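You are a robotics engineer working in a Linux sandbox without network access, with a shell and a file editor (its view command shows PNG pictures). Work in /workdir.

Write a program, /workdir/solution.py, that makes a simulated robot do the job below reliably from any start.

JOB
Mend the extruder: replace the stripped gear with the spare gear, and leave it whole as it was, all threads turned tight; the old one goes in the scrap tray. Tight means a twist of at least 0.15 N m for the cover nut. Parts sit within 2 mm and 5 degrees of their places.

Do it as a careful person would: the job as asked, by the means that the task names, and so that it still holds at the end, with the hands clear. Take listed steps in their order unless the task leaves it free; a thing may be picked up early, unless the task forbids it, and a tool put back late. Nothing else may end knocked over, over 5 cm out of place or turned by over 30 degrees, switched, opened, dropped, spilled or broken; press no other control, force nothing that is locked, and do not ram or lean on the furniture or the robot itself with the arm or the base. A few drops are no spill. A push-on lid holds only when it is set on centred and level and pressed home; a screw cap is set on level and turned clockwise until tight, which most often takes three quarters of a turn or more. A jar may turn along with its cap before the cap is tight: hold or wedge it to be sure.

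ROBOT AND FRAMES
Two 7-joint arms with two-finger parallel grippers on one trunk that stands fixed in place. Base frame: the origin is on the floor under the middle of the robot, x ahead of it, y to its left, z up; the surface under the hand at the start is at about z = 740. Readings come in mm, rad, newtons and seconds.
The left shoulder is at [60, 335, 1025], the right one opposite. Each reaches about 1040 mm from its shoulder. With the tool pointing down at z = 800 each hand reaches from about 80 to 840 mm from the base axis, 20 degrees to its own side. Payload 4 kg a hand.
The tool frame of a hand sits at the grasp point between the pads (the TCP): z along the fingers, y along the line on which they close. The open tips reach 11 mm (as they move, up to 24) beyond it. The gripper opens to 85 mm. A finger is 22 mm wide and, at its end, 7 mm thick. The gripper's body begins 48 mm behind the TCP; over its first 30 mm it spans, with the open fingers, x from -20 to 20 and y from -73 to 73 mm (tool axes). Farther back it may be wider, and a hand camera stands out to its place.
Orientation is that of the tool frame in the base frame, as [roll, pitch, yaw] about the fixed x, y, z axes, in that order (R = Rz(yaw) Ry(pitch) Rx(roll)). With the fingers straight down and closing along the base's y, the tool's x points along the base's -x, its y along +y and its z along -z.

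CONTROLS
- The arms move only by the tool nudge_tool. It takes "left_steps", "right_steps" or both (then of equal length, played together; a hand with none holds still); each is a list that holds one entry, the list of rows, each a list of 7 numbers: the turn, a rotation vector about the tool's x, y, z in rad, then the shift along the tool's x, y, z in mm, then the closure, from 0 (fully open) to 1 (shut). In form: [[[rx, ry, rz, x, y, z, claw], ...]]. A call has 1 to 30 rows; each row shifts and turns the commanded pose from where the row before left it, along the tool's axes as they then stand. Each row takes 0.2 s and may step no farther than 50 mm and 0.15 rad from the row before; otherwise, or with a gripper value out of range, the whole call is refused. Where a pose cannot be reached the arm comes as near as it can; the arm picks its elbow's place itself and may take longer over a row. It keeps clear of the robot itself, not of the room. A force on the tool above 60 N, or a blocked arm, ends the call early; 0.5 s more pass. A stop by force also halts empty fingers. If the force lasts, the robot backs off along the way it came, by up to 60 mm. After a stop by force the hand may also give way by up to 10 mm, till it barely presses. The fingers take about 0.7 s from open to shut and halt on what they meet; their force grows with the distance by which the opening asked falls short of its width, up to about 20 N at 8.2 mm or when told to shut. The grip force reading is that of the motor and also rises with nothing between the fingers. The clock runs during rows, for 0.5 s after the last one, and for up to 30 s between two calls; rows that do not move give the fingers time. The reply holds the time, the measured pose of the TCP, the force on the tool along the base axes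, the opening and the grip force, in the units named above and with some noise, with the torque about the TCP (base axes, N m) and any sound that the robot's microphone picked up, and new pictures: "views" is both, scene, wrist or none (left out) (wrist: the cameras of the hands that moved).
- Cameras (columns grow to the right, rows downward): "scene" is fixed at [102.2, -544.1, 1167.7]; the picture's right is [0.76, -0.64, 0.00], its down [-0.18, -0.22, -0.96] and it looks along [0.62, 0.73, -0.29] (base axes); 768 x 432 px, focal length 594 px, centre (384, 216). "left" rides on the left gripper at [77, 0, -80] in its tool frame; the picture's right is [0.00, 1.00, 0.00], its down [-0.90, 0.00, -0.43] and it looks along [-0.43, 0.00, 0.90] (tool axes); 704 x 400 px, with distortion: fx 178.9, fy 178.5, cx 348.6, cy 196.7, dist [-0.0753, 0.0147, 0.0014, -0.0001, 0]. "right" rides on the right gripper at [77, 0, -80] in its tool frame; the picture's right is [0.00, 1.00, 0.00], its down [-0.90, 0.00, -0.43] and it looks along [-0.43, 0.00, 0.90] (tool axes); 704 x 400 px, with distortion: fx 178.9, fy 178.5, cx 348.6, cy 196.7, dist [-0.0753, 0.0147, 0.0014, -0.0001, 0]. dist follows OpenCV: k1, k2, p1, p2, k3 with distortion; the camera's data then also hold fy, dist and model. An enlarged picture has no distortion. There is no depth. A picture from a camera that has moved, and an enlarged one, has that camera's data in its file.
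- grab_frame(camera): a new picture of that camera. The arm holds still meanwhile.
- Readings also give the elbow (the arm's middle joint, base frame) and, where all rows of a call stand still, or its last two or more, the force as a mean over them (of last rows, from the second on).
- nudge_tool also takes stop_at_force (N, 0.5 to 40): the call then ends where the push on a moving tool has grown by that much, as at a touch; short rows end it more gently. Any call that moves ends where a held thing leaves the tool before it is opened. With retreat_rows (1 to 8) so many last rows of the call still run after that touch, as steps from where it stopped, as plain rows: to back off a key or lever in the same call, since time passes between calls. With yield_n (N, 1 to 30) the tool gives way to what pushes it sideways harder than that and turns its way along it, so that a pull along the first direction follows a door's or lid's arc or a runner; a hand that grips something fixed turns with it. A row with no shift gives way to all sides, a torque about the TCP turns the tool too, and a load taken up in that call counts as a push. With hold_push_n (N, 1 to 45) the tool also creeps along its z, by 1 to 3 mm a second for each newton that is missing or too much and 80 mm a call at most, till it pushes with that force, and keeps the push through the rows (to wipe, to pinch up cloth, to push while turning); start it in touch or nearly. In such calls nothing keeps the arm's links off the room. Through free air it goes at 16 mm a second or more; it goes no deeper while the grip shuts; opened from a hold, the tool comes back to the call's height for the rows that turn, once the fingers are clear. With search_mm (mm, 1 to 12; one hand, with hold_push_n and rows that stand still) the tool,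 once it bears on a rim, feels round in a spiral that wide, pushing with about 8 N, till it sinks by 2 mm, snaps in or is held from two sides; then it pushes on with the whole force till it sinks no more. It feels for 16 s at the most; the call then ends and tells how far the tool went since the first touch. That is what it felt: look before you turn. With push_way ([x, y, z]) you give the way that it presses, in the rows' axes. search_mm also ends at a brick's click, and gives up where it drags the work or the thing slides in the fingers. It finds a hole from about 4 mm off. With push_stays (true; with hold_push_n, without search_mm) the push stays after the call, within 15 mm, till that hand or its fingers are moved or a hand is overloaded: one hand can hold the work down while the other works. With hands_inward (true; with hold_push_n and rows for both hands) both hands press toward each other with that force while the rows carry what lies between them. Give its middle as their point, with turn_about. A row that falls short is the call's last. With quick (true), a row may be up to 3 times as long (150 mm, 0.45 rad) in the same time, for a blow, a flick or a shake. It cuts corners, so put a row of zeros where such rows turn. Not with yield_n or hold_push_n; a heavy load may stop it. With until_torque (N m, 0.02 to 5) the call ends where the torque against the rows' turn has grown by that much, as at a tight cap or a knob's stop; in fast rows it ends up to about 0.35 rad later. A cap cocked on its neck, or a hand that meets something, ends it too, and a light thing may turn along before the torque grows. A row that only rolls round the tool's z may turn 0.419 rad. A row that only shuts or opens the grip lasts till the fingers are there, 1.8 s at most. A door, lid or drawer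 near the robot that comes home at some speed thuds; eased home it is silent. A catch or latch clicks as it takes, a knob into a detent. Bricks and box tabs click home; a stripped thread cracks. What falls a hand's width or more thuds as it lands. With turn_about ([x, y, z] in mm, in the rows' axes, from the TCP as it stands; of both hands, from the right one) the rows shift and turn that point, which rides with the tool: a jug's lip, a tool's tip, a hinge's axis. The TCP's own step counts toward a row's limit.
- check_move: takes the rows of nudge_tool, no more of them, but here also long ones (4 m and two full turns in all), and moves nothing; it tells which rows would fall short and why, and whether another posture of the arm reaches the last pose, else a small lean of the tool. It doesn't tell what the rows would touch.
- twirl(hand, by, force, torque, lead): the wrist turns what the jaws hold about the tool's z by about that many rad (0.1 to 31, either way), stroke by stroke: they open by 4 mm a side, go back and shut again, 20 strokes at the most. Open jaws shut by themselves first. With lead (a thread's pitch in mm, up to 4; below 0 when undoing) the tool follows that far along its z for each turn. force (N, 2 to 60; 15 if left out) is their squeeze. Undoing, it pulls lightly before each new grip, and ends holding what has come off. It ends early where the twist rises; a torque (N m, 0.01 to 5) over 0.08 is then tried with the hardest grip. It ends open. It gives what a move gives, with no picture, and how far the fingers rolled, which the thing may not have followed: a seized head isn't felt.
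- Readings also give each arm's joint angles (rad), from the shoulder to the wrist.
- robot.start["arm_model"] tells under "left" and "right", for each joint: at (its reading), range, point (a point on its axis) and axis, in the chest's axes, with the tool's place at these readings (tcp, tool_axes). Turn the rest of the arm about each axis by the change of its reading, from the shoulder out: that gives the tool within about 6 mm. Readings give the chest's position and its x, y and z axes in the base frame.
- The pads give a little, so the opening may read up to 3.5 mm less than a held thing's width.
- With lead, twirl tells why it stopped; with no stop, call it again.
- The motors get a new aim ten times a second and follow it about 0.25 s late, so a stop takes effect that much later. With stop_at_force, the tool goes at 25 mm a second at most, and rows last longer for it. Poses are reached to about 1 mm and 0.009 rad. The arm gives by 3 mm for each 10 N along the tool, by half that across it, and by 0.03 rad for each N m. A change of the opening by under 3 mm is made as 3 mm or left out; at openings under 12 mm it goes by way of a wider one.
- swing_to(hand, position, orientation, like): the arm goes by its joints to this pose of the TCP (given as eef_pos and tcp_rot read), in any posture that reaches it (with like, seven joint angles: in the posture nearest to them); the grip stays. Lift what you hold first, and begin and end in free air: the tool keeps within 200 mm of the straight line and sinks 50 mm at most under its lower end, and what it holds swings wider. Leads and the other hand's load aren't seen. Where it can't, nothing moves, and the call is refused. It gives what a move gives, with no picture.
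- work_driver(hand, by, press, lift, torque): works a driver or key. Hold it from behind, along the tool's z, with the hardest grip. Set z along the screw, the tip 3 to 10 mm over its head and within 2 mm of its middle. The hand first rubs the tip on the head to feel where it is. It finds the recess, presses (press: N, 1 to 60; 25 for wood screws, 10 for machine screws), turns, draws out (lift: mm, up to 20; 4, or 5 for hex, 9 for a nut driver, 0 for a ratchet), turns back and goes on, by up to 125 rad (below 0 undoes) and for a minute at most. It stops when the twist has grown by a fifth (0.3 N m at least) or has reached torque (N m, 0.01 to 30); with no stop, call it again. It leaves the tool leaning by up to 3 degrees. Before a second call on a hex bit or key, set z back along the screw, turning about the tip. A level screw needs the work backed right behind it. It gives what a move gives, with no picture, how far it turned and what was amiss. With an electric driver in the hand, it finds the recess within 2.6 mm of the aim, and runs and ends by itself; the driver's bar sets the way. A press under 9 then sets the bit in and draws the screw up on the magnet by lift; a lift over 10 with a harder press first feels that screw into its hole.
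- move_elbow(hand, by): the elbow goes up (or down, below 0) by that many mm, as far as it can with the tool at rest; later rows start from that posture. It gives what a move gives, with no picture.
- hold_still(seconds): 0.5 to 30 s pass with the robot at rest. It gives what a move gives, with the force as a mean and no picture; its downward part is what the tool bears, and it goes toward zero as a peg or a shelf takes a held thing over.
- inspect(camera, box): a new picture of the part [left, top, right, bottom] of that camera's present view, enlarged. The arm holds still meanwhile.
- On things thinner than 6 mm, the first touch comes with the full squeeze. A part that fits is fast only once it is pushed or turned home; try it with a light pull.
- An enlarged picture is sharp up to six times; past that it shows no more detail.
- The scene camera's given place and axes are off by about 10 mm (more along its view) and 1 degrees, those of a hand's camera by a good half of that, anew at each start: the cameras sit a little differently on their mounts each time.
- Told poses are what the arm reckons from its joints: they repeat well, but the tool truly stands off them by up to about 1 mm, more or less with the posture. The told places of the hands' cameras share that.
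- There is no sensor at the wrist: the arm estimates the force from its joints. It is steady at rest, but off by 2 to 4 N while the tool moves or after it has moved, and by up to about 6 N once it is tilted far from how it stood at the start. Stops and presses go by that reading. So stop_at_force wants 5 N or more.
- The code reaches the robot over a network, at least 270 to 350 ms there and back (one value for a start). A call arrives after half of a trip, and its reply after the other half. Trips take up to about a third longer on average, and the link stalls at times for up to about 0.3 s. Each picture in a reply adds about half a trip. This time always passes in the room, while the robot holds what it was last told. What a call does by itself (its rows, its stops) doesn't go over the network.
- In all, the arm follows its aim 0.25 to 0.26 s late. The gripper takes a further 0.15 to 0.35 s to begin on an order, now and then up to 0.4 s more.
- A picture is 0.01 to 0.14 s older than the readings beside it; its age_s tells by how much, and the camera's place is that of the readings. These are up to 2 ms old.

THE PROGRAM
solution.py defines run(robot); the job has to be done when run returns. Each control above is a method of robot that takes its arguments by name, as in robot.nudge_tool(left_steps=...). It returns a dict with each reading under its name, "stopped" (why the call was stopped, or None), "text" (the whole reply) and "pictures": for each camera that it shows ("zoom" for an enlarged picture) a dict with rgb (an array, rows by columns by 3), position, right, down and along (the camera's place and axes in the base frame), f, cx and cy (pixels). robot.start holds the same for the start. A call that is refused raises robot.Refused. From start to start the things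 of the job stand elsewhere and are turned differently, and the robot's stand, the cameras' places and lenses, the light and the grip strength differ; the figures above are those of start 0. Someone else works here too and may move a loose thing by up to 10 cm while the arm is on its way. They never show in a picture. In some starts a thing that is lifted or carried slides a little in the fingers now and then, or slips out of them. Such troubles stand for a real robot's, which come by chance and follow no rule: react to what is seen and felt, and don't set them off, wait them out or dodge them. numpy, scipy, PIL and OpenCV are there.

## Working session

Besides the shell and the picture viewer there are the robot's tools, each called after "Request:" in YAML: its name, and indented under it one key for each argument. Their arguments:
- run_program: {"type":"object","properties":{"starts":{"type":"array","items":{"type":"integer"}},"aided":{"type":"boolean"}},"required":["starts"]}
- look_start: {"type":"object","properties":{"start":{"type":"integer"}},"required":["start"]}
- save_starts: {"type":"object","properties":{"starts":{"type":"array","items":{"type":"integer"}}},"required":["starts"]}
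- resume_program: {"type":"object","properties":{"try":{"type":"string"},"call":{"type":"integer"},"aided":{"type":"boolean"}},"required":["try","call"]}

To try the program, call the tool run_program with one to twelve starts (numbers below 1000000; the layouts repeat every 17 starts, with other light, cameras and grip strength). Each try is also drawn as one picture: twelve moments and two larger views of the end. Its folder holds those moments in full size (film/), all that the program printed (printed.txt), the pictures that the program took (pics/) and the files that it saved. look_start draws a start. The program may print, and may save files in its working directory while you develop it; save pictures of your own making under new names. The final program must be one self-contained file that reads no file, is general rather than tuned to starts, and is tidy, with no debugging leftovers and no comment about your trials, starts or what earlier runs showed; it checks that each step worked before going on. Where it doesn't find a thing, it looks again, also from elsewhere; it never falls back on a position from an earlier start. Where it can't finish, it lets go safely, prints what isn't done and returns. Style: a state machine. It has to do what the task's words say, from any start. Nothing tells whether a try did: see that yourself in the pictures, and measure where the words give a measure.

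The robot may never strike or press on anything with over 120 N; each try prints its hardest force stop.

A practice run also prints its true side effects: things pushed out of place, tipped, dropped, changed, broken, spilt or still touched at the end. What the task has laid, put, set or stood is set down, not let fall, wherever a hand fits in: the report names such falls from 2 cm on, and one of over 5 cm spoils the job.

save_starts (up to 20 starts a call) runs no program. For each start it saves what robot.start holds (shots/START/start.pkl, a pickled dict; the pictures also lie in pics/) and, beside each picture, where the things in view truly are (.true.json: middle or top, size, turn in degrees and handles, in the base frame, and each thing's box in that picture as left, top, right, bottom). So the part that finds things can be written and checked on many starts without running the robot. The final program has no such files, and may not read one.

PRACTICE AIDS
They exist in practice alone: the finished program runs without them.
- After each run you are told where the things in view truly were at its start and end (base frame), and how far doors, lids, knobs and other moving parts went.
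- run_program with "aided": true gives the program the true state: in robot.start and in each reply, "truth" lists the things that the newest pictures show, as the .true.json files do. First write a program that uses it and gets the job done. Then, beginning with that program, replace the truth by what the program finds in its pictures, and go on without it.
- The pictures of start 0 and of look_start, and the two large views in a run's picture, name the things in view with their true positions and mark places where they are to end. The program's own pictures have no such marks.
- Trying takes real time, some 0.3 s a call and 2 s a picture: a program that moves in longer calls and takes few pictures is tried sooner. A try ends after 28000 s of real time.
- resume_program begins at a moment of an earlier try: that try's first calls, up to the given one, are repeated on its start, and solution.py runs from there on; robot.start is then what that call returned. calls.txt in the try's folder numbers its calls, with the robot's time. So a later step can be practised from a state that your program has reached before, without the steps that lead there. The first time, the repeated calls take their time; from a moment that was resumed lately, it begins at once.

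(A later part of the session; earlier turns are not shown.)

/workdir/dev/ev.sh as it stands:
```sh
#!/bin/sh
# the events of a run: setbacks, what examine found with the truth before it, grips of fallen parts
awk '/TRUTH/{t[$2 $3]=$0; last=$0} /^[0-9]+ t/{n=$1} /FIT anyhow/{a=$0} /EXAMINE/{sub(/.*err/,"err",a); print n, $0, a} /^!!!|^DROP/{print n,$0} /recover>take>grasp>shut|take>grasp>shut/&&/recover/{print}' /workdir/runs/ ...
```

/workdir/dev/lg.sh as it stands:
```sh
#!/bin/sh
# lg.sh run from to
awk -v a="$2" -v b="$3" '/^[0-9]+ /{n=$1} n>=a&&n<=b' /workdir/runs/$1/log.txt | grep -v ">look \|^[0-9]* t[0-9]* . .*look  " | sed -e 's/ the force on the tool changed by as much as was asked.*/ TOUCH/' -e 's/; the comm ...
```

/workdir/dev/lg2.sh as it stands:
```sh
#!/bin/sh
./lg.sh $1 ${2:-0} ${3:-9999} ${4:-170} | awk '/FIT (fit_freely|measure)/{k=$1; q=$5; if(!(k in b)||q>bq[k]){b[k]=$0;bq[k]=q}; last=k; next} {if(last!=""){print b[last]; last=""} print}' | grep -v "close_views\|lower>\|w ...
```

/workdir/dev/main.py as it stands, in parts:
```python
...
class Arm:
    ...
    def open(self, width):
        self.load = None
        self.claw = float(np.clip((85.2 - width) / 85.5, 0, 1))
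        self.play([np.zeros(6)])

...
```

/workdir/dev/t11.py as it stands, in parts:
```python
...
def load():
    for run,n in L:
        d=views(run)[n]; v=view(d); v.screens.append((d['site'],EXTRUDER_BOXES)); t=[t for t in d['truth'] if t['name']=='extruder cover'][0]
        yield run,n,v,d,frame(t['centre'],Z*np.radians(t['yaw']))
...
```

```bash
cd /workdir/dev; ./lg2.sh 032_start9 | head -50; cat > t17.py <<'E'
import t13, numpy as np, pickle, sys
from main import *
D=pickle.load(open('../runs/022_start10/dbg.pkl','rb')); print([k for k in D['snaps'] if k>560])
E
python t17.py; ./ev.sh 022_start10 | tail -12
```

```text
=== RECOVER after call 153
      TRUTH spare gear [687.0,-120.0,759.0] yaw -24.0 tilt 0
      TRUTH extruder cover [566.0,-24.0,756.0] yaw -74.0 tilt 90
      TRUTH cover nut [533.0,84.0,747.0] yaw -90.0 tilt 0
      TRUTH cover nut [541.0,-143.0,747.0] yaw -89.0 tilt 0
      TRUTH stripped gear [631.0,-37.0,808.0] yaw -85.0 tilt 0
      TRUTH scrap tray [631.0,189.0,749.0] yaw -90.0 tilt 0
   157 FIT fit_freely cover q0.28 [633.3 -28.5 836.8] y89.6 l0.9 moved [ 2.3 -3.   1.8] err [67.3 -4.5 80.8] tyaw -74.0 ttilt 90.0
   160 SPOTS cover [[586,198]]
   160 SPOTS cover [[564,-22],[758,-200],[852,-400],[770,-116],[804,-330]]
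   164 FIT fit_freely cover q0.94 [565.3 -22.8 756.6] y-97.7 l88.8 moved [ 1.3 -0.8 -0. ] err [-0.7  1.2  0.6] tyaw -74.0 ttilt 90.0
168 t665 l take>reach_for>draw_clear>feel f6 [565.5,-23.8,793.5] y0.27 F [-0.8,-1.2,2.5] T 0.06 w 40.8 0.1 stopped in row 6 (left hand): TOUCH
169 t668 l take>reach_for>draw_clear {'hold_push_n': 8} [507.7,-39.9,778.0] y0.27 F [0.3,0.6,0.5] T 0.01 w 40.8 0.0  
!!! SETBACK no hand could get round the cover
=== RECOVER after call 170
      TRUTH extruder cover [557.0,-27.0,745.0] yaw -74.0 tilt 180
   173 SPOTS cover [[556,-26],[632,-372]]
   173 SPOTS cover [[754,-206],[848,-396],[790,26],[544,-32],[778,-310]]
   175 FIT fit_freely cover q0.77 [556.1 -26.1 745.2] y105.7 l0.8 moved [ 0.1 -0.1 -5.4] err [-0.9  0.9  0.2] tyaw -74.0 ttilt 180.0
202 t721 l take>reach_for>draw_clear>feel f6 [556.5,-26.2,771.6] y0.27 F [-0.5,0.2,2.7] T 0.13 w 40.8 0.0 stopped in row 6 (left hand): TOUCH
203 t725 l take>reach_for>draw_clear {'hold_push_n': 8} [499.5,-43.2,771.5] y0.27 F [1.8,0.4,8.7] T 0.04 w 40.8 0.7  
!!! SETBACK no hand could get round the cover
=== RECOVER after call 204
      TRUTH extruder cover [499.0,-44.0,745.0] yaw -75.0 tilt 180
   208 SPOTS cover [[498,-44],[636,236]]
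   208 SPOTS cover [[754,-204],[844,-394],[786,18],[490,-46],[774,-308]]
   210 FIT fit_freely cover q0.77 [499.  -42.9 745.4] y105.3 l0.7 moved [ 1.   1.1 -5.2] err [-0.   1.1  0.4] tyaw -75.0 ttilt 180.0
233 t775 l take>reach_for>use>stand_by>move  [390.7,299.9,1021.0] y0.50 F [0.0,-0.3,0.7] T 0.1 w 40.8 0.1  
   238 FIT fit_freely cover q0.87 [499.4 -44.1 745.8] y-74.5 l0.1 moved [ 0.4 -1.2 -0.5] err [ 0.4 -0.1  0.8] tyaw -75.0 ttilt 180.0
   241 FIT fit_freely cover q0.73 [499.4 -43.9 745.9] y-74.6 l0.1 moved [0.1 0.1 0.2] err [0.4 0.1 0.9] tyaw -75.0 ttilt 180.0
246 t796 r take>grasp>shut  [513.2,-95.1,765.8] y1.84 F [0.6,-0.1,1.7] T 0.14 w 32.0 29.0  
247 t798 r take>lift>feel f14 [513.4,-94.7,771.4] y1.84 F [0.9,-0.4,-1.7] T -0.07 w 32.0 28.9  
!!! SETBACK the cover slipped out of the fingers
=== RECOVER after call 249
      TRUTH extruder cover [387.0,-193.0,745.0] yaw 146.0 tilt 180
   253 SPOTS cover [[386,-194]]
   253 SPOTS cover [[380,-200],[574,-36],[734,-18]]
   255 FIT fit_freely cover q0.77 [ 386.4 -193.1  745.9] y-33.6 l0.8 moved [ 0.4  0.9 -4.7] err [-0.6 -0.1  0.9] tyaw 146.0 ttilt 180.0
   281 FIT fit_freely cover q0.92 [ 386.7 -193.6  745.4] y146.4 l0.1 moved [ 0.3 -0.5 -1. ] err [-0.3 -0.6  0.4] tyaw 146.0 ttilt 180.0
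   284 FIT fit_freely cover q0.85 [ 386.6 -193.2  745.3] y146.4 l0.1 moved [-0.4  0.6 -0.4] err [-0.4 -0.2  0.3] tyaw 146.0 ttilt 180.0
289 t865 r take>grasp>shut  [432.0,-223.4,766.6] y2.56 F [0.6,0.3,-0.6] T 0.05 w 32.0 28.6  
290 t867 r take>lift>feel f14 [432.0,-223.5,771.5] y2.56 F [1.0,-0.2,-1.3] T -0.1 w 32.0 28.8  
295 t878 r park>set_down>feel f6 [378.8,-414.5,842.3] y-1.82 F [-0.7,-0.3,0.8] T 0.19 w 32.0 28.3 stopped in row 6 (right hand): TOUCH
      TRUTH extruder cover [376.0,-424.0,745.0] yaw 75.0 tilt 0
   303 SPOTS cover [[376,-424]]
   303 SPOTS cover [[618,-454],[384,-420],[590,-52],[642,-132]]
   305 FIT fit_freely cover q0.96 [ 376.2 -423.9  745.5] y-105.2 l0.4 moved [ 0.2  0.1 -5.1] err [0.2 0.1 0.5] tyaw 75.0 ttilt 0.0
   308 SPOTS cover nut [[534,86],[542,-144],[666,-384],[664,20],[610,-336]]
   310 FIT anyhow cover nut q0.84 [533.3  85.2 749.6] y73.5 l0.1 moved [-0.   0.1 -0.1] err [0.3 1.2 0.1] tyaw -90.0 ttilt 0.0
   314 FIT anyhow cover nut q0.74 [533.   84.6 750. ] y0.7 l2.9 moved [ 1.1 -0.3 -2.3] err [0.  0.6 0.5] tyaw -90.0 ttilt 0.0
[585, 609, 625, 655, 670, 685, 700, 715, 780, 846, 868, 897, 988, 1053, 1055]
743 EXAMINE cover nut True [634.3 85.5 750.3] y-125.2 l39.7 up 0.77 err [-0.7 0.5 -1.2] tyaw 162.0 ttilt 25.0
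757 t1559 l recover>take>grasp>shut [633.4, 88.0, 768.4] y1.95 F [1.1, 0.9, 0.4] Tz -0.07 w 23.7 26.8 
778 EXAMINE cover nut True [448.5 -8.4 748.8] y1.3 l0.7 up 1.00 err [-0.6 0.8 -1. ] tyaw 100.0 ttilt 0.0
867 DROP cover nut tilt 0.81
868 ! the cover nut slipped out of the fingers
882 EXAMINE cover nut True [599.6 -55.1 745.5] y-178.7 l2.3 up -1.00 err [-1.5 0.1 -4.4] tyaw 157.0 ttilt 180.0
896 ! the hand met something on its way to the cover nut
912 EXAMINE cover nut True [599.6 -55.6 746.3] y-105.1 l2.7 up -1.00 err [-1.4 -0.6 -3.2] tyaw 157.0 ttilt 180.0
927 t1976 l recover>take>grasp>shut [594.2, -50.4, 764.8] y2.46 F [1.4, 2.1, 5.8] Tz -0.12 w 21.8 26.8 
950 EXAMINE cover nut True [475.9 -21.4 747.4] y46.1 l89.3 up 0.01 err [ 0.3 5.9 -7.4] tyaw 135.0 ttilt 90.0
965 t2036 l recover>take>grasp>shut [483.7, -18.1, 766.3] y0.81 F [-0.7, 1.5, 5.5] Tz -0.08 w 21.8 25.9 
986 EXAMINE cover nut True [445. 93.3 748.9] y1.5 l0.9 up 1.00 err [-1. -0.5 -0.8] tyaw -133.0 ttilt 0.0
```

```bash
cd /workdir/dev; ls; wc -l main.py; ls ../runs | tail -8; cat mk.sh
```

```text
a.py
b.py
base.py
c.py
collect1.py
d.py
dbg.py
drops.py
ds.py
e.py
ed.py
eng.py
ev.sh
f1.txt
f2.txt
fake.py
fing.py
job.txt
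lg.sh
lg2.sh
m.png
m2.png
m3.png
m_left0.png
m_left1.png
m_left2.png
m_right0.png
m_right1.png
m_right2.png
m_scene0.png
m_scene1.png
m_scene2.png
main.py
main_v1.py
main_v2.py
main_v3.py
main_v4.py
main_v5.py
mk.sh
mont.py
mounts.pkl
mounts2.pkl
mounts3.pkl
ov.py
p3.py
p4.py
p5.py
patch1.py
patch2.py
t1.py
t10.py
t11.py
t12.py
t13.py
t14.py
t15.py
t16.py
t17.py
t2.py
t3.py
t4.py
t5.py
t6.py
t7.py
t8.py
t9.py
x1.py
x2.py
x3.py
x4.py
x5.py
1578 main.py
025_start1
026_start1
027_start1
028_start9
029_start9
030_start9
031_start1
032_start9
#!/bin/sh
# usage: mk.sh [experiment.py|-] [run call]
cd /workdir; cat dev/main.py dev/dbg.py > solution.py
[ -n "$1" ] && [ "$1" != "-" ] && cat dev/$1 >> solution.py
[ -n "$2" ] && python3 -c "
import pickle,base64,zlib
s=pickle.load(open('runs/$2/dbg.pkl','rb'))['snaps'][$3]
print('CKPT =',base64.b64encode(zlib.compress(s)))" >> solution.py
python3 -m py_compile solution.py; rm -rf __pycache__
```

```bash
cd /workdir/dev; sed -n 1,420p main.py
```

```text
"""Mend the extruder: swap the stripped gear for the spare and close it up again.

Lengths are in mm and angles in rad; a pose is a 4 x 4 matrix.  Parts are found by
their colour in wide views and then measured by fitting their outlines to enlarged
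pictures of the hand cameras, which are first calibrated on the hands' own fingers.
"""
from contextlib import suppress
from functools import lru_cache
from itertools import chain, combinations, islice, permutations, product

import cv2
import numpy as np
from numpy import pi
from numpy.linalg import inv, norm
from scipy.ndimage import median_filter
from scipy.spatial.transform import Rotation

X, Y, Z = np.eye(3)

TABLE_Z = 740.0       # first guess; the extruder's measured height replaces it
HEADROOM = 120        # what is this high over the table clears the extruder
REACH = 724           # from the shoulder to the wrist
WRIST = 309           # from the wrist to the tool's centre
PAD_DEPTH = 18        # from the tool's centre to the part of the pads that grips
CAMERA = (77, 0, -80)     # in the tool's frame
TILTS = (-0.55, 0.85)     # how far the hand can tilt near the table
PITCH = 0.8           # of the studs' thread
THREAD = 4.8          # how far a nut runs down until it sits
RIB = pi / 6          # from one rib of a nut to the next
EMPTY = 9             # shut fingers that are nearer than this hold no part
FIRM = 17             # N; pads that squeeze a nut this hard slip only above 0.15 N m
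DRAG = 8              # N; the push with which the fingertips draw the cover along
TRIES = 8             # setbacks in a row at which the job is given up


class Setback(Exception):
    """A step did not work out; the state that it belongs to may be tried again."""


# ------------------------------------------------------------------ poses

def frame(position=(0, 0, 0), turn=(0, 0, 0)):
    """The pose at a position, turned by a rotation vector or matrix."""
    turn = np.asarray(turn, float)
    pose = np.eye(4)
    pose[:3, :3] = turn if turn.ndim == 2 else Rotation.from_rotvec(turn).as_matrix()
    pose[:3, 3] = position
    return pose


def apply(pose, points):
    return np.asarray(points, float) @ pose[:3, :3].T + pose[:3, 3]


def spin(angle):
    return frame(turn=Z * angle)


def aligned(axis, position=(0, 0, 0)):
    """A pose whose z lies along an axis."""
    return frame(position, Rotation.align_vectors([axis / norm(axis)], [Z])[0].as_matrix())


def raised(pose, height):
    return frame(Z * height) @ pose


def wrapped(angle):
    return (angle + pi) % (2 * pi) - pi


def yaw_of(pose):
    return np.arctan2(-pose[0, 1], pose[1, 1])


def lean_of(pose):
    return np.arccos(min(1.0, abs(pose[2, 2])))


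def upright(pose, z):
    return frame([*pose[:2, 3], z], Z * yaw_of(pose))


def gap(first, second):
    """The level distance between two poses."""
    return norm(first[:2, 3] - second[:2, 3])


def off_way(point, start, end):
    """The level distance of a point from a straight way; for arrays of either, many distances."""
    way, offset = (end - start)[..., :2], (point - start)[..., :2]
    share = (offset * way).sum(-1, keepdims=True) / ((way * way).sum(-1, keepdims=True) + 1e-9)
    return norm(offset - share.clip(0, 1) * way, axis=-1)


def pointing_down(position, yaw=0.0, tilt=0.0):
    """A tool pose; at yaw 0 the camera is on the robot's side and a tilt below 0 lowers it."""
    return frame(position, Z * yaw) @ np.diag([-1.0, 1, -1, 1]) @ frame(turn=Y * tilt)


def spans(x=0, y=0, z=0, roll=0, pitch=0, yaw=0):
    """How far a pose may be off along and about its own axes, as one twist for each way."""
    twists = np.diag([x, y, z, roll, pitch, yaw]).astype(float)
    return twists[twists.any(axis=1)]


def turned(twists, pose):
    """Twists as they read in the frame in which their own has a pose."""
    return twists @ np.kron(np.eye(2), pose[:3, :3].T)


def twisted(pose, twists, points):
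    """Where a body's points lie after each of many twists of its pose."""
    turns = pose[:3, :3] @ Rotation.from_rotvec(twists[:, 3:]).as_matrix()
    return points @ turns.transpose(0, 2, 1) + apply(pose, twists[:, :3])[:, None]


# ------------------------------------------------------------------ shapes
# An outline has one row for each edge point: its place, the edge's direction, and
# 1 or -1 if the tint is stronger or weaker on its left, or 0 if either may be so.
# A box is a pair of opposite corners.

def edge(corners, sign, spacing=np.inf, closed=False):
    corners = np.asarray(corners, float)
    rows = []
    for start, end in zip(corners if closed else corners[:-1], np.roll(corners, -1, 0)):
        length = norm(end - start)
        count = max(1, int(length / spacing))
        rows += [[*(start + (end - start) * (i + 0.5) / count), *((end - start) / length), sign]
                 for i in range(count)]
    return np.array(rows)


def circle(radius, z, count, x=0.0):
    angles = np.arange(count) * 2 * pi / count
    return np.column_stack([x + radius * np.cos(angles), radius * np.sin(angles), np.full(count, z)])


def oblong(length, width, z):
    return np.array([[1, 1, 1], [-1, 1, 1], [-1, -1, 1], [1, -1, 1]]) * [length / 2, width / 2, z]


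def silhouette(points, eye, spacing):
    """The outline of a convex body."""
    ahead = (points.mean(0) - eye) / norm(points.mean(0) - eye)
    rays = (points - eye) @ aligned(ahead)[:3, :3]
    hull = cv2.convexHull(np.float32(1000 * rays[:, :2] / rays[:, 2:]), None, True, False)
    return edge(points[hull.ravel()], 1, spacing, closed=True)


def fingertip(width):
    """How far the fingers reach beyond the tool's centre at an opening."""
    return np.sqrt(57.15 ** 2 - (width / 2 - 5.8) ** 2) - 33.55


def pad_outline(width):
    tip, y = fingertip(width), width / 2
    base = tip - 37.5
    lines = [((11, y + 1.6, base + 1), (11, y + 1.6, tip - 6), -1, 1.5),
             ((11, y + 6.6, base + 1), (11, y + 6.6, tip - 15), 1, 1.5),
             ((11, y + 2.1, base), (11, y + 6.1, base), 1, 0.7),
             ((10.1, y + 0.5, tip - 2.05), (10.1, y + 6.1, tip - 2.05), 0, 0.7),
             ((5, y, tip), (-5, y, tip), -1, 1.5),
             ((-11, y, tip - 6), (-11, y, base + 8), -1, 1.5)]
    return np.vstack([edge(np.array([start, end]) * [1, side, 1], sign * side, spacing)
                      for start, end, sign, spacing in lines for side in (1, -1)])


def hand_boxes(width):
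    """Pads, fingers, links and palm in the tool's frame."""
    tip, y = fingertip(width), width / 2
    half = np.array([*([(-x, y + 0.5, tip - 38), (x, y + 6.6, tip + 5 - x)] for x in (5, 8, 11)),
                     [(-7, y + 6.6, tip - 45), (7, y + 14, tip - 7)],
                     [(-21, y - 2, tip - 65), (21, y + 12, tip - 47)],
                     [(-14, y + 6, -78), (14, min(y + 38, 73), tip - 41)],
                     [(-21, 0, -78), (21, y + 12, -48)]])
    return np.sort(np.vstack([half, half * [1, -1, 1]]), axis=1)


@lru_cache(None)
def hand_cloud(width):
    """Points all over the hand, its wrist and its camera."""
    boxes = [*hand_boxes(width), [(-58, -45, -130), (45, 45, -78)], [(45, -24, -130), (108, 24, -70)]]
    axes = [[np.linspace(low, high, 2 + int((high - low) / 9)) for low, high in zip(*box)] for box in boxes]
    wrist = [circle(60, z, 16) for z in range(-370, -130, 30)]
    return np.vstack([*wrist, *(np.stack(np.meshgrid(*box), -1).reshape(-1, 3) for box in axes)])


def level_tilt(held):
    """The tilt of the hand at which the part that it holds stands upright."""
    return np.arctan2(held[0, 2], -held[2, 2])


def screened(eye, points, pose, boxes):
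    """Which points lie behind one of the boxes at a pose, as seen from the eye."""
    eye, points = apply(inv(pose), eye), apply(inv(pose), points)
    hits = (np.asarray(boxes, float)[:, :, None] - eye) / (points - eye + 1e-9)
    enter, leave = hits.min(1).max(-1), hits.max(1).min(-1)
    return ((enter < leave) & (enter > 0) & (enter < 1)).any(0)


# The extruder's frame lies on the table under the cover, with x along the row of
# studs and the gear's seat on its negative side.
STUDS = (-45, 45)
SEAT = -10
EXTRUDER_BOXES = np.array([
    [(-82, -14, 0), (82, 14, 6)],         # feet
    [(-60, -43, 0), (60, 43, 3)],         # base
    [(-57, -33, 0), (57, 33, 57)],        # body and plate
    [(-72, -28, 0), (-57, -12, 56)],      # filament coupling
    [(-12, -38, 0), (41, -27, 80)],       # idler lever
    [(11, -9, 0), (29, 9, 69)],           # pinion
    *([(x - r, -r, 0), (x + r, r, top)] for x in STUDS for r, top in ((7.5, 80), (2.5, 102)))], float)


class Part:
    """A thing of the job: how it looks, how it is held, and where it is."""
    period = pi / 6      # a turn about its axis that changes nothing
    symmetry = 0.0       # a turn after which it looks the same from afar; 0 if it is round
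    ways = (0.0,)        # turns of the grip about its axis that differ
    tilts = (0.0,)       # of the hand about the line on which it closes
    shifts = (0,)        # of the grip from its middle
    swing = TILTS        # how far the hand may tilt to right it
    fit_yaw = 0.0        # how far a fit has to search in yaw
    play = 0.0           # the same when it is held or at home
    sway = 0.15          # how far it may swing between the pads
    drift = 0.5          # how far it may shift before the pads have closed
    plumb = 0.2          # the lean up to which it counts as upright
    steep = 0.25         # the lean from which on it counts as fallen over
    thread = 0.0         # how far over its home it may be and yet be seated

    def __init__(self, name, home=None):
        self.name = name
        self.home = home      # in the extruder's frame
        self.pose = None      # in the base frame, as last seen
        self.held = None      # in the tool's frame
        self.lost = True      # it has to be looked for
        self.seated = False   # it is at home
        self.done = False

    def grip(self, way, tilt, shift=0):
        """The pose of the part in the tool's frame when it is held well."""
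        height = self.grip_z + 6 * abs(np.sin(tilt))
        return inv(pointing_down((shift, 0, height), way, tilt) @ frame(-Z * PAD_DEPTH))

    def bottom(self, pose):
        """The height of its lowest point at a pose."""
        return apply(pose, self.body)[:, 2].min()

    @property
    def radius(self):
        return norm(self.footprint[:, :2], axis=1).max()

    @property
    def patches(self):
        """The areas whose colour gives it away from afar."""
        return [self.footprint]

    @property
    def fallen(self):
        return self.pose is not None and self.pose[2, 2] < np.cos(self.steep)


class Nut(Part):
    """Its frame lies in the middle of the knurled head."""
    tint = (0.5, 0.5, -1.0)
    footprint = circle(11, 0, 24)
    boxes = np.array([[(-11, -11, -9.5), (11, 11, 4.6)]])
    stand, thread = 9.5, THREAD
    tilts = (0.0, -0.2, -0.35, 0.2, 0.35)
    width, opening, grip_z = 22, 38, -1.5
    sway = 0.02
    drum = np.vstack([circle(11.17, z, 48) for z in (4.55, -4.55)])
    body = np.vstack([drum, circle(7, -9.5, 24)])
    waist = 0.0

    @classmethod
    def outline(cls, eye):
        rows = [silhouette(cls.body, eye, 1.3)]
        if eye[2] > 0.2 * norm(eye):
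            rows.append(edge(circle(3, 4.5, 16), -1, closed=True))
        elif eye[2] < -0.2 * norm(eye):
            rows += [edge(circle(7, -9.5, 24), 0, closed=True), edge(circle(3, -9.5, 12), 0, closed=True)]
        return np.vstack(rows)

    @staticmethod
    def likeness(red, green, blue):
        return (np.minimum(0.9 * red, green) - blue) / (red + 0.1) * 2 - 0.2


class Gear(Part):
    footprint = circle(23, 0, 36)
    boxes = np.array([[(-24, -24, -10), (24, 24, -1)], [(-7, -7, -19), (7, 7, 19)]])
    stand = 19
    period, fit_yaw, play = pi / 15, pi / 28, pi / 28
    tilts = (0.0, -0.12, -0.24, -0.36, -0.5, 0.12, 0.24, 0.36, 0.5)
    grip_z, drift, steep = 5.5, 4, 0.55
    drum = np.vstack([circle(22.7, z, 36) for z in (-1.25, -10)])
    body = np.vstack([drum, circle(2.5, 19, 6), circle(3, -19, 6)])
    waist = -5.6

    @property
    def width(self):
        """It is held by its hub, or by its rim if it has fallen over."""
        return 46.5 if self.fallen else 14

    @property
    def opening(self):
        return 66 if self.fallen else 28

    @staticmethod
    @lru_cache(None)
    def face(upper):
        flanks = np.array([[(21.1, -1.6, 0), (23.65, -0.6, 0)], [(23.65, 0.6, 0), (21.1, 1.6, 0)]])
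        flanks[..., 2] = -1.25 if upper else -10
        rows = [edge(apply(spin(k * pi / 15), flank), 1 if upper else -1, 0.8) for k in range(30) for flank in flanks]
        rings = ((6.9, 11.6, 40), (2.25, 20, 16)) if upper else ((3.2, -19.5, 32),)
        return np.vstack([*rows, *(edge(circle(*ring), 0, closed=True) for ring in rings)])

    def outline(self, eye):
        return self.face(eye[2] > self.waist)


class SpareGear(Gear):
    tint = (0.5, 0.4, 0.1)

    @staticmethod
    def likeness(red, green, blue):
        return np.minimum(5 * (green - 0.98), 2 - abs(red / (blue + 0.01) - 1.17) / 0.06)


class OldGear(Gear):
    tint = (0.1, 0.9, -1.0)

    @staticmethod
    def likeness(red, green, blue):
        shares = np.array([green, blue]) / (red + 0.01)
        return 1.5 - np.hypot((shares[0] - 0.68) / 0.12, (shares[1] - 0.42) / 0.2)


class Cover(Part):
    tint = (0.4, 0.4, 0.2)
    footprint = oblong(112, 32, 0)
    boxes = np.array([[(-56, -16, -5), (56, 16, 5)]])
    body = np.array(list(product(np.linspace(-56, 56, 9), (-16, 16), (-5, 5))))
    holes = ((STUDS[0], 3), (SEAT, 3.5), (STUDS[1], 3))
    patches = [circle(1.5, 0, 8, x) for x, _ in holes]
    stand = 5
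    period, symmetry, fit_yaw, play = 2 * pi, 2 * pi, 0.15, 0.02
    ways, tilts, shifts = (0.0, pi), (0.0, -0.2, 0.2), (0, -25, 25)
    swing, plumb, steep = (-0.55, 1.3), 0.06, 2.5
    width, opening, grip_z = 32, 41, 1.5

    @classmethod
    def outline(cls, eye):
        half = cls.boxes[0, 1]
        facing = np.sign(eye) * (abs(eye) - half > 0.15 * norm(eye))
        rows = [edge([(middle - along) * half, (middle + along) * half], 0, 3)
                for middle in np.array(list(product((-1, 0, 1), repeat=3))) for along in [middle == 0]
                if along.sum() == 1 and (middle * facing > 0).any()]
        if abs(eye[2]) > 0.5 * norm(eye):
            rows += [edge(circle(r, 5 * facing[2], 30, x), -facing[2], closed=True) for x, r in cls.holes]
            if eye[2] > 0:
                rows.append(edge(circle(6.5, 5, 48, SEAT), 1, closed=True))
        return np.vstack(rows)

    @staticmethod
    def shows_bearing(view, pose):
        """Tells whether the ring round the middle hole is there, as it is on the upper face alone."""
        rings = np.array([apply(pose, circle(radius, 5, 48, SEAT)) for radius in (5.2, 7.8)])
        inner, outer = sample(view.rgb.mean(2), view.pixels(rings))
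        return view.shows(rings).all() and abs(np.median(inner / (outer + 1e-6)) - 1) > 0.045

    @staticmethod
    def likeness(red, green, blue):
        """It has the table's colour, but its holes are dots that are darker than all round them."""
        round_about = cv2.erode(green, np.pad(np.zeros((5, 5), np.uint8), 1, constant_values=1))
        return cv2.dilate(2.3 - 2.5 * green / (round_about + 0.02), np.ones((3, 3)))


class CoverEdge(Part):
    """The narrow face of the cover when it stands on edge: a light bar between two shadows."""
    footprint = oblong(112, 10, 0)
    patches = [oblong(30, 8, 0) + X * x for x in (-38, 0, 38)]
    symmetry = pi

    @staticmethod
    def likeness(red, green, blue):
        return 8 * cv2.morphologyEx(np.min([red, green, blue], 0), cv2.MORPH_TOPHAT, np.ones((9, 9)))


class Tray(Part):
    """Its frame lies in the middle of the rim."""
    tint = (1.0, -0.5, -0.5)
    footprint = oblong(100, 100, 0)
    boxes = np.array([[(-50, -50, -18), (50, 50, -14)],
                      *([(x, -50, -18), (x + 5, 50, 0)] for x in (-50, 45)),
                      *([(-50, y, -18), (50, y + 5, 0)] for y in (-50, 45))])
    stand = 18
    symmetry, fit_yaw = pi / 2, 0.15
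    floor = -14

    @staticmethod
    def outline(eye):
        rim, foot = oblong(100, 100, -1), oblong(98, 98, -16)
        sides = []
        for k in range(4):
            near = np.cross(rim[(k + 1) % 4] - rim[k], Z) @ (eye - rim[k]) > 0.07 * 100 * eye[2]
            start, end = (foot if near else rim)[[k, (k + 1) % 4]]
            sides.append(edge([0.85 * start + 0.15 * end, 0.15 * start + 0.85 * end], 1, 2))
        return np.vstack(sides)

    @staticmethod
    def likeness(red, green, blue):
        return (red - 1.8 * np.maximum(green, blue)) / (red + 0.1) * 4


class NutPair(Part):
    """Both nuts on their studs: the mark by which the extruder is found."""
    tint = Nut.tint
```

```bash
cd /workdir/dev; sed -n 420,860p main.py
```

```text
    tint = Nut.tint
    footprint = oblong(112, 22, 0)
    fit_yaw = 0.15

    @staticmethod
    def outline(eye):
        return np.vstack([silhouette(Nut.drum + X * x, eye, 1.3) for x in STUDS])


# ------------------------------------------------------------------ pictures

def sample(image, pixels):
    pixels = pixels.astype(np.float32)
    return cv2.remap(image, pixels[..., 0], pixels[..., 1], cv2.INTER_LINEAR)


class View:
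    """An enlarged picture of a hand camera, with the hand as it stood."""

    def __init__(self, picture, tool, mount, width):
        self.rgb = np.asarray(picture['rgb'], np.float32)
        self.focal = picture['f']
        self.centre = np.array([picture['cx'], picture['cy']])
        self.tool, self.camera, self.width = tool, tool @ mount, width
        self.screens = [(tool, hand_boxes(width))]
        self._slopes = {}

    def pixels(self, points):
        local = apply(inv(self.camera), points)
        return local[..., :2] / np.maximum(local[..., 2:], 1) * self.focal + self.centre

    def shows(self, points):
        pixels = self.pixels(points)
        seen = ((pixels > 3) & (pixels < np.array(self.rgb.shape[1::-1]) - 4)).all(-1)
        for pose, boxes in self.screens:
            seen[seen] = ~screened(self.camera[:3, 3], points[seen], pose, boxes)
        return seen

    def contrast(self, tint, blur, pixels, normals, signs):
        """The step of a tint across edges, in units of what grain and shading may cause."""
        if (tint, blur) not in self._slopes:
            image = cv2.GaussianBlur(self.rgb @ np.float32(tint), (0, 0), blur)
            slopes = np.dstack([cv2.Sobel(image, -1, 1, 0), cv2.Sobel(image, -1, 0, 1)]) * (blur + 0.6) / 3.2
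            noise = 2 * np.median(norm(slopes, axis=2)) + 0.04 * np.median(self.rgb)
            self._slopes[tint, blur] = slopes / noise
        steps = (sample(self._slopes[tint, blur], pixels) * normals).sum(-1)
        return np.where(signs == 0, abs(steps), steps * signs)

    def bare_table(self, points):
        """Which of these points on the table lie in its largest stretch without an edge."""
        image = np.log(cv2.GaussianBlur(self.rgb, (0, 0), 1.3) + 10)
        slopes = np.hypot(cv2.Sobel(image, -1, 1, 0), cv2.Sobel(image, -1, 0, 1)).mean(-1) / 8
        calm = np.uint8(slopes < max(0.008, 3.5 * np.percentile(slopes, 35)))
        labels = cv2.connectedComponents(cv2.erode(calm, np.ones((3, 3))), connectivity=4)[1]
        pixels = self.pixels(points).astype(np.float32)
        labels = cv2.remap(np.float32(labels), pixels[..., 0], pixels[..., 1], cv2.INTER_NEAREST).astype(int)
        labels *= self.shows(points)
        return labels == 1 + np.bincount(labels.ravel(), minlength=2)[1:].argmax()


class Fit:
    """Fits an outline to pictures: a random search within the leeway, then least squares."""

    def __init__(self, views, outline, tint, guess, leeway, search=1):
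        self.views, self.outline, self.tint, self.guess, self.leeway = views, outline, tint, guess, leeway
        self.amounts = np.zeros(len(leeway))
        self.quality = self.score = 0.0
        if search:
            self._search(search)
        for reach in (4, 3, 2.5, 2, 2, 2):
            self._refine(reach)

    @property
    def pose(self):
        twist = self.amounts @ self.leeway
        return self.guess @ frame(twist[:3], twist[3:])

    def _edges(self):
        """For each view the edge points that it shows, with their pixels, rates and normals."""
        pose = self.pose
        nudged = np.vstack([self.amounts, self.amounts + 0.01 * np.eye(len(self.amounts))])
        for view in self.views:
            whole = self.outline(apply(inv(pose), view.camera[:3, 3]), view)
            rows = whole[view.shows(apply(pose, whole[:, :3]))]
            if len(rows) > 0.25 * len(whole):
                pixels = view.pixels(twisted(self.guess, nudged @ self.leeway, rows[:, :3]))
                along = view.pixels(apply(pose, rows[:, :3] + 0.1 * rows[:, 3:6])) - pixels[0]
                normals = along[:, ::-1] * [1, -1] / (norm(along, axis=1, keepdims=True) + 1e-9)
                yield view, rows, pixels[0], 100 * (pixels[1:] - pixels[0]), normals

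    def _search(self, coarseness):
        random = np.random.default_rng(0)
        tries = random.uniform(-1, 1, (4000, len(self.amounts)))
        for blur in np.array([4, 2.5, 1.5]) * coarseness:
            scores, pace = np.zeros(len(tries)), np.full(len(self.amounts), 1e-6)
            for view, rows, _, rates, normals in self._edges():
                some = slice(None, None, 1 + len(rows) // 250)
                pixels = view.pixels(twisted(self.guess, tries @ self.leeway, rows[some, :3]))
                steps = view.contrast(self.tint, blur, pixels, normals[some], rows[some, 6])
                scores += (steps / (1 + abs(steps))).mean(1)
                pace = np.maximum(pace, norm(rates, axis=2).mean(1))
            best = tries[np.argsort(-scores)[:25]]
            self.amounts, self.score = best[0], scores.max() / len(self.views)
            tries = np.repeat(best, 60, 0)
            tries = (tries + random.normal(size=tries.shape) * np.minimum(blur / pace, 0.4)).clip(-1.1, 1.1)
            tries[::60] = best

    def _refine(self, reach):
        offsets = np.arange(-reach - 0.5, reach + 0.6, 0.5)
        found = []
        for view, rows, pixels, rates, normals in self._edges():
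            steps = view.contrast(self.tint, 1, pixels + offsets[:, None, None] * normals, normals, rows[:, 6])
            top = steps.argmax(0)
            inner = top.clip(1, len(offsets) - 2)
            before, peak, after = (steps[inner + k, np.arange(len(top))] for k in (-1, 0, 1))
            misses = offsets[inner] + 0.25 * (top == inner) * (before - after) / (before - 2 * peak + after - 1e-6)
            weights = (top == inner) * peak.clip(0) ** 2 / (1 + peak ** 2)
            found.append(np.column_stack([misses, weights, (rates * normals).sum(-1).T]))
        if not found:
            self.quality = 0.0
            return
        found = np.vstack(found)
        misses, weights, rates = found[:, 0], found[:, 1], found[:, 2:]
        step = np.zeros(len(self.amounts))
        for _ in range(4):
            pull = rates.T * weights / (1 + (2.5 * (misses - rates @ step) / reach) ** 2)
            step = np.linalg.solve(pull @ rates + 4 * np.eye(len(step)), pull @ misses - 4 * self.amounts)
        self.amounts = self.amounts + step
        self.quality = float(np.mean((weights > 0.3) / (1 + ((misses - rates @ step) / 1.5) ** 2)))


def fit_part(views, part, guess, leeway):
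    """The better of two fits of a part: one from a search and one straight from the guess."""
    fits = [Fit(views, lambda eye, view: part.outline(eye), part.tint, guess, leeway, search) for search in (1, 0)]
    return max(fits, key=lambda fit: fit.quality)


def fit_freely(view, part, guess, across, along, tilt, yaw=0):
    """Fits a part with a leeway across and along the line of sight, and in its attitude."""
    sight = aligned(guess[:3, 3] - view.camera[:3, 3])
    leeway = [turned(spans(across, across, along), inv(guess) @ sight), spans(0, 0, 0, tilt, tilt, part.play + yaw)]
    return fit_part([view], part, guess, np.vstack(leeway))


def fit_anyhow(view, part, point, depth):
    """The likeliest ways in which a nut or gear may lie near the line of sight to a point."""
    sight = aligned(view.camera[:3, 3] - point, point)
    drums, fits = [], []
    for slant, count in ((0, 1), (0.45, 5), (0.9, 9), (1.35, 11)):
        for heading in np.arange(count) * 2 * pi / count:
            guess = sight @ spin(heading) @ frame(turn=Y * slant) @ frame(-Z * part.waist)
            leeway = np.vstack([turned(spans(11, 11, depth), inv(guess) @ sight), spans(roll=0.3, pitch=0.3)])
            drums.append(Fit([view], lambda eye, _: silhouette(part.drum, eye, 3), part.tint, guess, leeway, 2))
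    for drum in sorted(drums, key=lambda fit: -fit.score):
        if len(fits) < 6 and all(abs(drum.pose[:3, 2] @ fit.guess[:3, 2]) < 0.97 for fit in fits):
            for guess in (drum.pose, drum.pose @ frame(2 * Z * part.waist, X * pi)):
                fits.append(fit_freely(view, part, guess, 1.5, 12, 0.15))
    return fits


def rib_phase(view, pose):
    """Where a nut's ribs stand, from the ripple of its far rim; one rib to the next counts as a full turn."""
    eye = apply(inv(pose), view.camera[:3, 3])
    angles = np.arctan2(-eye[1], -eye[0]) + np.linspace(-2.5, 2.5, 100) * RIB
    radii = np.linspace(10, 12.4, 25)
    points = np.dstack([np.outer(radii, np.cos(angles)), np.outer(radii, np.sin(angles)), np.full((25, 100), 4.5)])
    tints = sample(cv2.GaussianBlur(view.rgb @ np.float32(Nut.tint), (0, 0), 0.8), view.pixels(apply(pose, points)))
    drops = (tints[:-1] - tints[1:]).clip(0) ** 3 + 1e-6
    rim = radii[:-1] @ drops / drops.sum(0)
    weights = np.minimum(1, drops.sum(0) / np.percentile(drops.sum(0), 75))
    ripple = (rim - median_filter(rim, 21, mode='reflect')).clip(-0.15, 0.15)
    return np.angle(weights * ripple @ np.exp(2j * pi * angles / RIB))


class Plan:
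    """A map of the table in front of the robot."""
    CELL = 2.0
    CORNER = np.array([220.0, -520.0])
    SHAPE = (380, 520)

    def __init__(self):
        self.bare = np.zeros(self.SHAPE, bool)
        self.backdrop = np.zeros(self.SHAPE)      # how high things may stand

    def points(self, z):
        cells = np.moveaxis(np.indices(self.SHAPE), 0, -1)
        return np.dstack([self.CORNER + self.CELL * cells, np.full(self.SHAPE, z)])

    def at(self, image, points):
        cells = np.rint((points[..., :2] - self.CORNER) / self.CELL).astype(int).clip(0, np.array(self.SHAPE) - 1)
        return image[cells[..., 0], cells[..., 1]]

    def depth(self, mask):
        """How far each cell lies inside a mask."""
        return cv2.distanceTransform(np.uint8(mask), cv2.DIST_L2, 5) * self.CELL

    def chart(self, view, table_z):
        """Enters where a view shows bare table, taking no heed of specks and thin lines."""
        points = self.points(table_z)
        bare = self.depth(self.depth(~view.bare_table(points)) < 5) >= 5
        self.bare = np.where(self.depth(view.shows(points)) > 8, bare, self.bare)
        self.bare[[0, -1]] = self.bare[:, [0, -1]] = False

    def admit(self, part):
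        """Where a part lies on the table, nothing else does, and the backdrop begins no nearer."""
        beyond = norm((self.points(0) - part.pose[:3, 3])[..., :2], axis=2) - part.footprint[:, 1].max()
        self.bare |= beyond < 12
        self.backdrop = np.minimum(self.backdrop, 2 * beyond.clip(0))

    def find_backdrop(self, front):
        """Wide stretches at the back that are not bare hold things that lean away, like the leaflets."""
        wide = self.depth(self.depth(~self.bare) < 100) < 100
        self.backdrop = 2 * self.depth(wide) * (self.points(0)[..., 0] > front)

    def match(self, image, patch):
        """For each cell, by how much an image is stronger on a patch than round about it."""
        size = int(abs(patch).max() / self.CELL) + 8
        shape = np.zeros((2 * size + 1, 2 * size + 1), np.uint8)
        cv2.fillPoly(shape, [np.int32(np.rint(patch[:, 1::-1] / self.CELL + size))], 1)
        distance = self.depth(shape == 0)
        rim = (distance > 4) & (distance < 12)
        return cv2.filter2D(np.float32(image), -1, shape / shape.sum() - rim / rim.sum())

    def spots(self, view, part, table_z, height):
        """Poses at a height over the table at which a view seems to show a part, the likeliest first."""
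        points = self.points(table_z + height)
        bare = view.bare_table(points)
        if not bare.any():
            return []
        colours = sample(view.rgb, view.pixels(points))
        colours /= np.median(colours[bare], 0)
        like = part.likeness(*np.moveaxis(colours, -1, 0)).clip(0, 1) * view.shows(points)
        yaws = np.arange(0, part.symmetry, 0.05) if part.symmetry else [0.0]
        scores = [np.min([self.match(like, apply(spin(yaw), patch)) for patch in part.patches], 0) for yaw in yaws]
        best, poses = np.max(scores, 0) * (self.backdrop < 50), []
        while best.max() > 0.2 and len(poses) < 5:
            cell = np.unravel_index(best.argmax(), self.SHAPE)
            poses.append(frame(points[cell], Z * yaws[np.argmax(scores, 0)[cell]]))
            best[norm(points - points[cell], axis=2) < 1.5 * part.radius] = 0
        return poses


# ------------------------------------------------------------------ the robot

class Link:
    """The robot's controls and its newest readings."""

    def __init__(self, robot):
        self.robot = robot
        self.readings = robot.start

    def call(self, control, **arguments):
        try:
            reply = getattr(self.robot, control)(**arguments)
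        except self.robot.Refused as refusal:
            raise Setback(f'{control} was refused: {refusal}') from refusal
        if 'left_eef_pos' in reply:
            self.readings = reply
        return reply


class Arm:
    """One arm with its hand and camera.  Each move is reckoned from the measured pose."""

    def __init__(self, link, name):
        self.link, self.name = link, name
        self.side = 1 if name == 'left' else -1
        self.shoulder = np.array([60, 335 * self.side, 1025])
        self.rest = np.array([390, 300 * self.side, 1020])
        self.claw = 0.0
        self.load = None        # the part in the fingers
        self.site = None        # the extruder's pose as this arm sees it
        self.lens = link.readings['pictures'][name]
        axes = np.column_stack([self.lens[axis] for axis in ('right', 'down', 'along')])
        self.mount = inv(self.pose) @ frame(self.lens['position'], Rotation.from_matrix(axes).as_matrix())

    def reading(self, name):
        return self.link.readings[f'{self.name}_{name}']

    @property
    def pose(self):
        return frame(self.reading('eef_pos'), Rotation.from_euler('xyz', self.reading('tcp_rot')).as_matrix())

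    def stretch(self, tool):
        return norm(apply(tool, -Z * WRIST) - self.shoulder)

    def intrudes(self, points, margin=0):
        """Which points are too near to where the other hand rests."""
        return norm(points[..., :2] - self.rest[:2] * [1, -1], axis=-1) < 230 + margin

    def slant(self, tool):
        """How far the hand leans out from the shoulder, and how far to the side."""
        out = (tool[:3, 3] - self.shoulder) * [1, 1, 0]
        return -tool[:3, 2] @ out / norm(out), abs(tool[:3, 2] @ np.cross(Z, out)) / norm(out)

    def winding(self, tool):
        """The yaw of a pose, counted from the near end of the wrist's range toward the far one."""
        return (self.side * yaw_of(tool) + 0.6) % (2 * pi) - 0.6

    def play(self, rows, **options):
        """Plays rows of turn and shift; tells why they were stopped, if they were."""
        rows = [[*map(float, row), self.claw] for row in rows]
        for first in range(0, len(rows), 30):
            reply = self.link.call('nudge_tool', **{f'{self.name}_steps': [rows[first:first + 30]]}, **options)
            self.check_load(reply['stopped'])
            if reply['stopped']:
                return reply['stopped']
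        return None

    def check_load(self, stopped=None):
        part = self.load
        if part and (self.reading('width') < EMPTY or 'left the tool' in (stopped or '')):
            part.pose, part.lost, self.load = self.pose @ part.held, True, None
            raise Setback(f'the {part.name} slipped out of the fingers')

    def rows_to(self, target, step):
        change = inv(self.pose) @ target
        turn = Rotation.from_matrix(change[:3, :3]).as_rotvec()
        count = int(max(1, np.ceil(norm(change[:3, 3]) / step), np.ceil(norm(turn) / 0.14)))
        return [[*(turn / count), *apply(frame(turn=-turn * k / count), change[:3, 3] / count)]
                for k in range(count)]

    def move(self, target, step=35):
        """A straight move through free air."""
        stopped = self.play(self.rows_to(target, step))
        if stopped:
            raise Setback(f'the {self.name} arm was held up: {stopped}')

    def feel(self, target, force=6):
        """A slow straight move that ends at a touch; tells whether it did."""
        return self.play(self.rows_to(target, 3), stop_at_force=force) is not None

    def roll(self, angle, pace=0.4):
        count = int(np.ceil(abs(angle) / pace))
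        if self.play([[0, 0, angle / count, 0, 0, 0]] * count):
            raise Setback(f'the {self.name} wrist was held up')

    def wind_to(self, winding, slack=0.01):
        """Rolls the wrist the way that its last joint allows, unless it is near enough."""
        guess = 2.45 - self.reading('joint angles')[6]
        angle = winding - guess - wrapped(self.winding(self.pose) - guess)
        if abs(angle) > slack:
            if lean_of(self.pose) > 0.55:
                self.move(pointing_down(self.rest, yaw_of(self.pose)))
            self.roll(-self.side * angle)

    def open(self, width):
        self.load = None
        self.claw = float(np.clip((85.2 - width) / 85.5, 0, 1))
        self.play([np.zeros(6)])

    def shut(self):
        self.claw = 1.0
        self.play([np.zeros(6)])

    def twirl(self, angle, **options):
        """Turns a nut; tells how far the fingers rolled and why they stopped."""
        reply = self.link.call('twirl', hand=self.name, by=float(angle), **options)
        gripping = self.reading('gripper_force') > 4
        self.claw = 1.0 if gripping else float(np.clip((85.2 - self.reading('width')) / 85.5, 0, 1))
        return reply['fingers rolled'], reply['stopped'] or ''

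    def look(self, point=None, radius=0):
        """An enlarged picture of a ball round a point, or else a wide one."""
        self.link.call('hold_still', seconds=0.5)
        self.check_load()
        size = np.array(self.lens['rgb'].shape[1::-1])
        middle, half = size * [0.5, 0.34], size * 0.34
        if point is not None:
            local = apply(inv(self.pose @ self.mount), point)
            ray = local[:2] / max(local[2], 1)
            bend = np.polyval([*self.lens['dist'][1::-1], 1], min(ray @ ray, 2))
            half = size / size[1] * np.clip(self.lens['f'] * radius / max(local[2], 1), 34, size[1] / 2 - 1)
            middle = (ray * bend * self.lens['f'] + [self.lens['cx'], self.lens['cy']]).clip(half, size - half)
        box = [int(value) for value in (*(middle - half), *(middle + half))]
        reply = self.link.call('inspect', camera=self.name, box=box)
        return View(reply['pictures']['zoom'], self.pose, self.mount, self.reading('width'))

    def calibrate(self):
        """Finds where the camera truly sits from pictures of the pads at two openings."""
        views = []
        for width, radius in ((86, 44), (25, 27)):
            self.open(width)
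            view = self.look(apply(self.pose, Z * (fingertip(width) - 20)), radius)
            view.camera, view.screens = self.mount, []
            views.append(view)
        ahead = self.mount[:3, 3] / norm(self.mount[:3, 3])
        leeway = np.vstack([[*(30 * ahead), 0, 0, 0], [*(20 * np.cross(ahead, Y)), 0, 0, 0],
                            spans(y=14, roll=0.03, pitch=0.03, yaw=0.03)])

        def fit_pads(guess, search):
            return Fit(views, lambda eye, view: pad_outline(view.width), (1 / 3,) * 3, guess, leeway, search)

        fit = fit_pads(np.eye(4), True)
        for view in views[::-1]:
            fits = {}
            for view.width in view.width + np.linspace(-0.5, 0.5, 11):
                fits[view.width] = fit_pads(fit.pose, False)
            view.width, fit = max(fits.items(), key=lambda item: item[1].quality)
        if fit.quality < 0.7:
            raise Setback(f'the {self.name} camera does not show its fingers clearly')
        self.mount = inv(fit.pose) @ self.mount


# ------------------------------------------------------------------ the job

class Bench:
    """Knows where things are, and finds, fetches and places them."""

    def __init__(self, robot):
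        self.link = Link(robot)
        self.arms = [Arm(self.link, name) for name in ('left', 'right')]
        self.active = None
        self.plan = Plan()
        self.site = None
        self.table_z = TABLE_Z
        self.nuts = [Nut('cover nut', frame((x, 0, 99.5))) for x in STUDS]
        self.cover = Cover('cover', frame((0, 0, 85)))
        self.old = OldGear('stripped gear', frame((SEAT, 0, 68)))
        self.spare = SpareGear('spare gear', self.old.home)
        self.tray = Tray('scrap tray')
        self.parts = [self.cover, *self.nuts, self.old, self.spare, self.tray]
        self.random = np.random.default_rng(1)
        self.setbacks = 0     # in a row; they bring chance into the choice of poses

    # -- getting about

    def aloft(self, tool, part=None, held=None):
        """A pose of the tool, raised until the fingers and their load clear everything."""
        lowest = tool[2, 3] - 24
        if part:
            lowest = min(lowest, part.bottom(tool @ held))
        return raised(tool, max(0, self.table_z + HEADROOM - lowest))

    def rise(self, arm):
        over = self.aloft(arm.pose, arm.load, arm.load and arm.load.held)
        if over[2, 3] > arm.pose[2, 3] + 3:
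            arm.move(over)

    def stand_by(self, arm):
        self.rise(arm)
```

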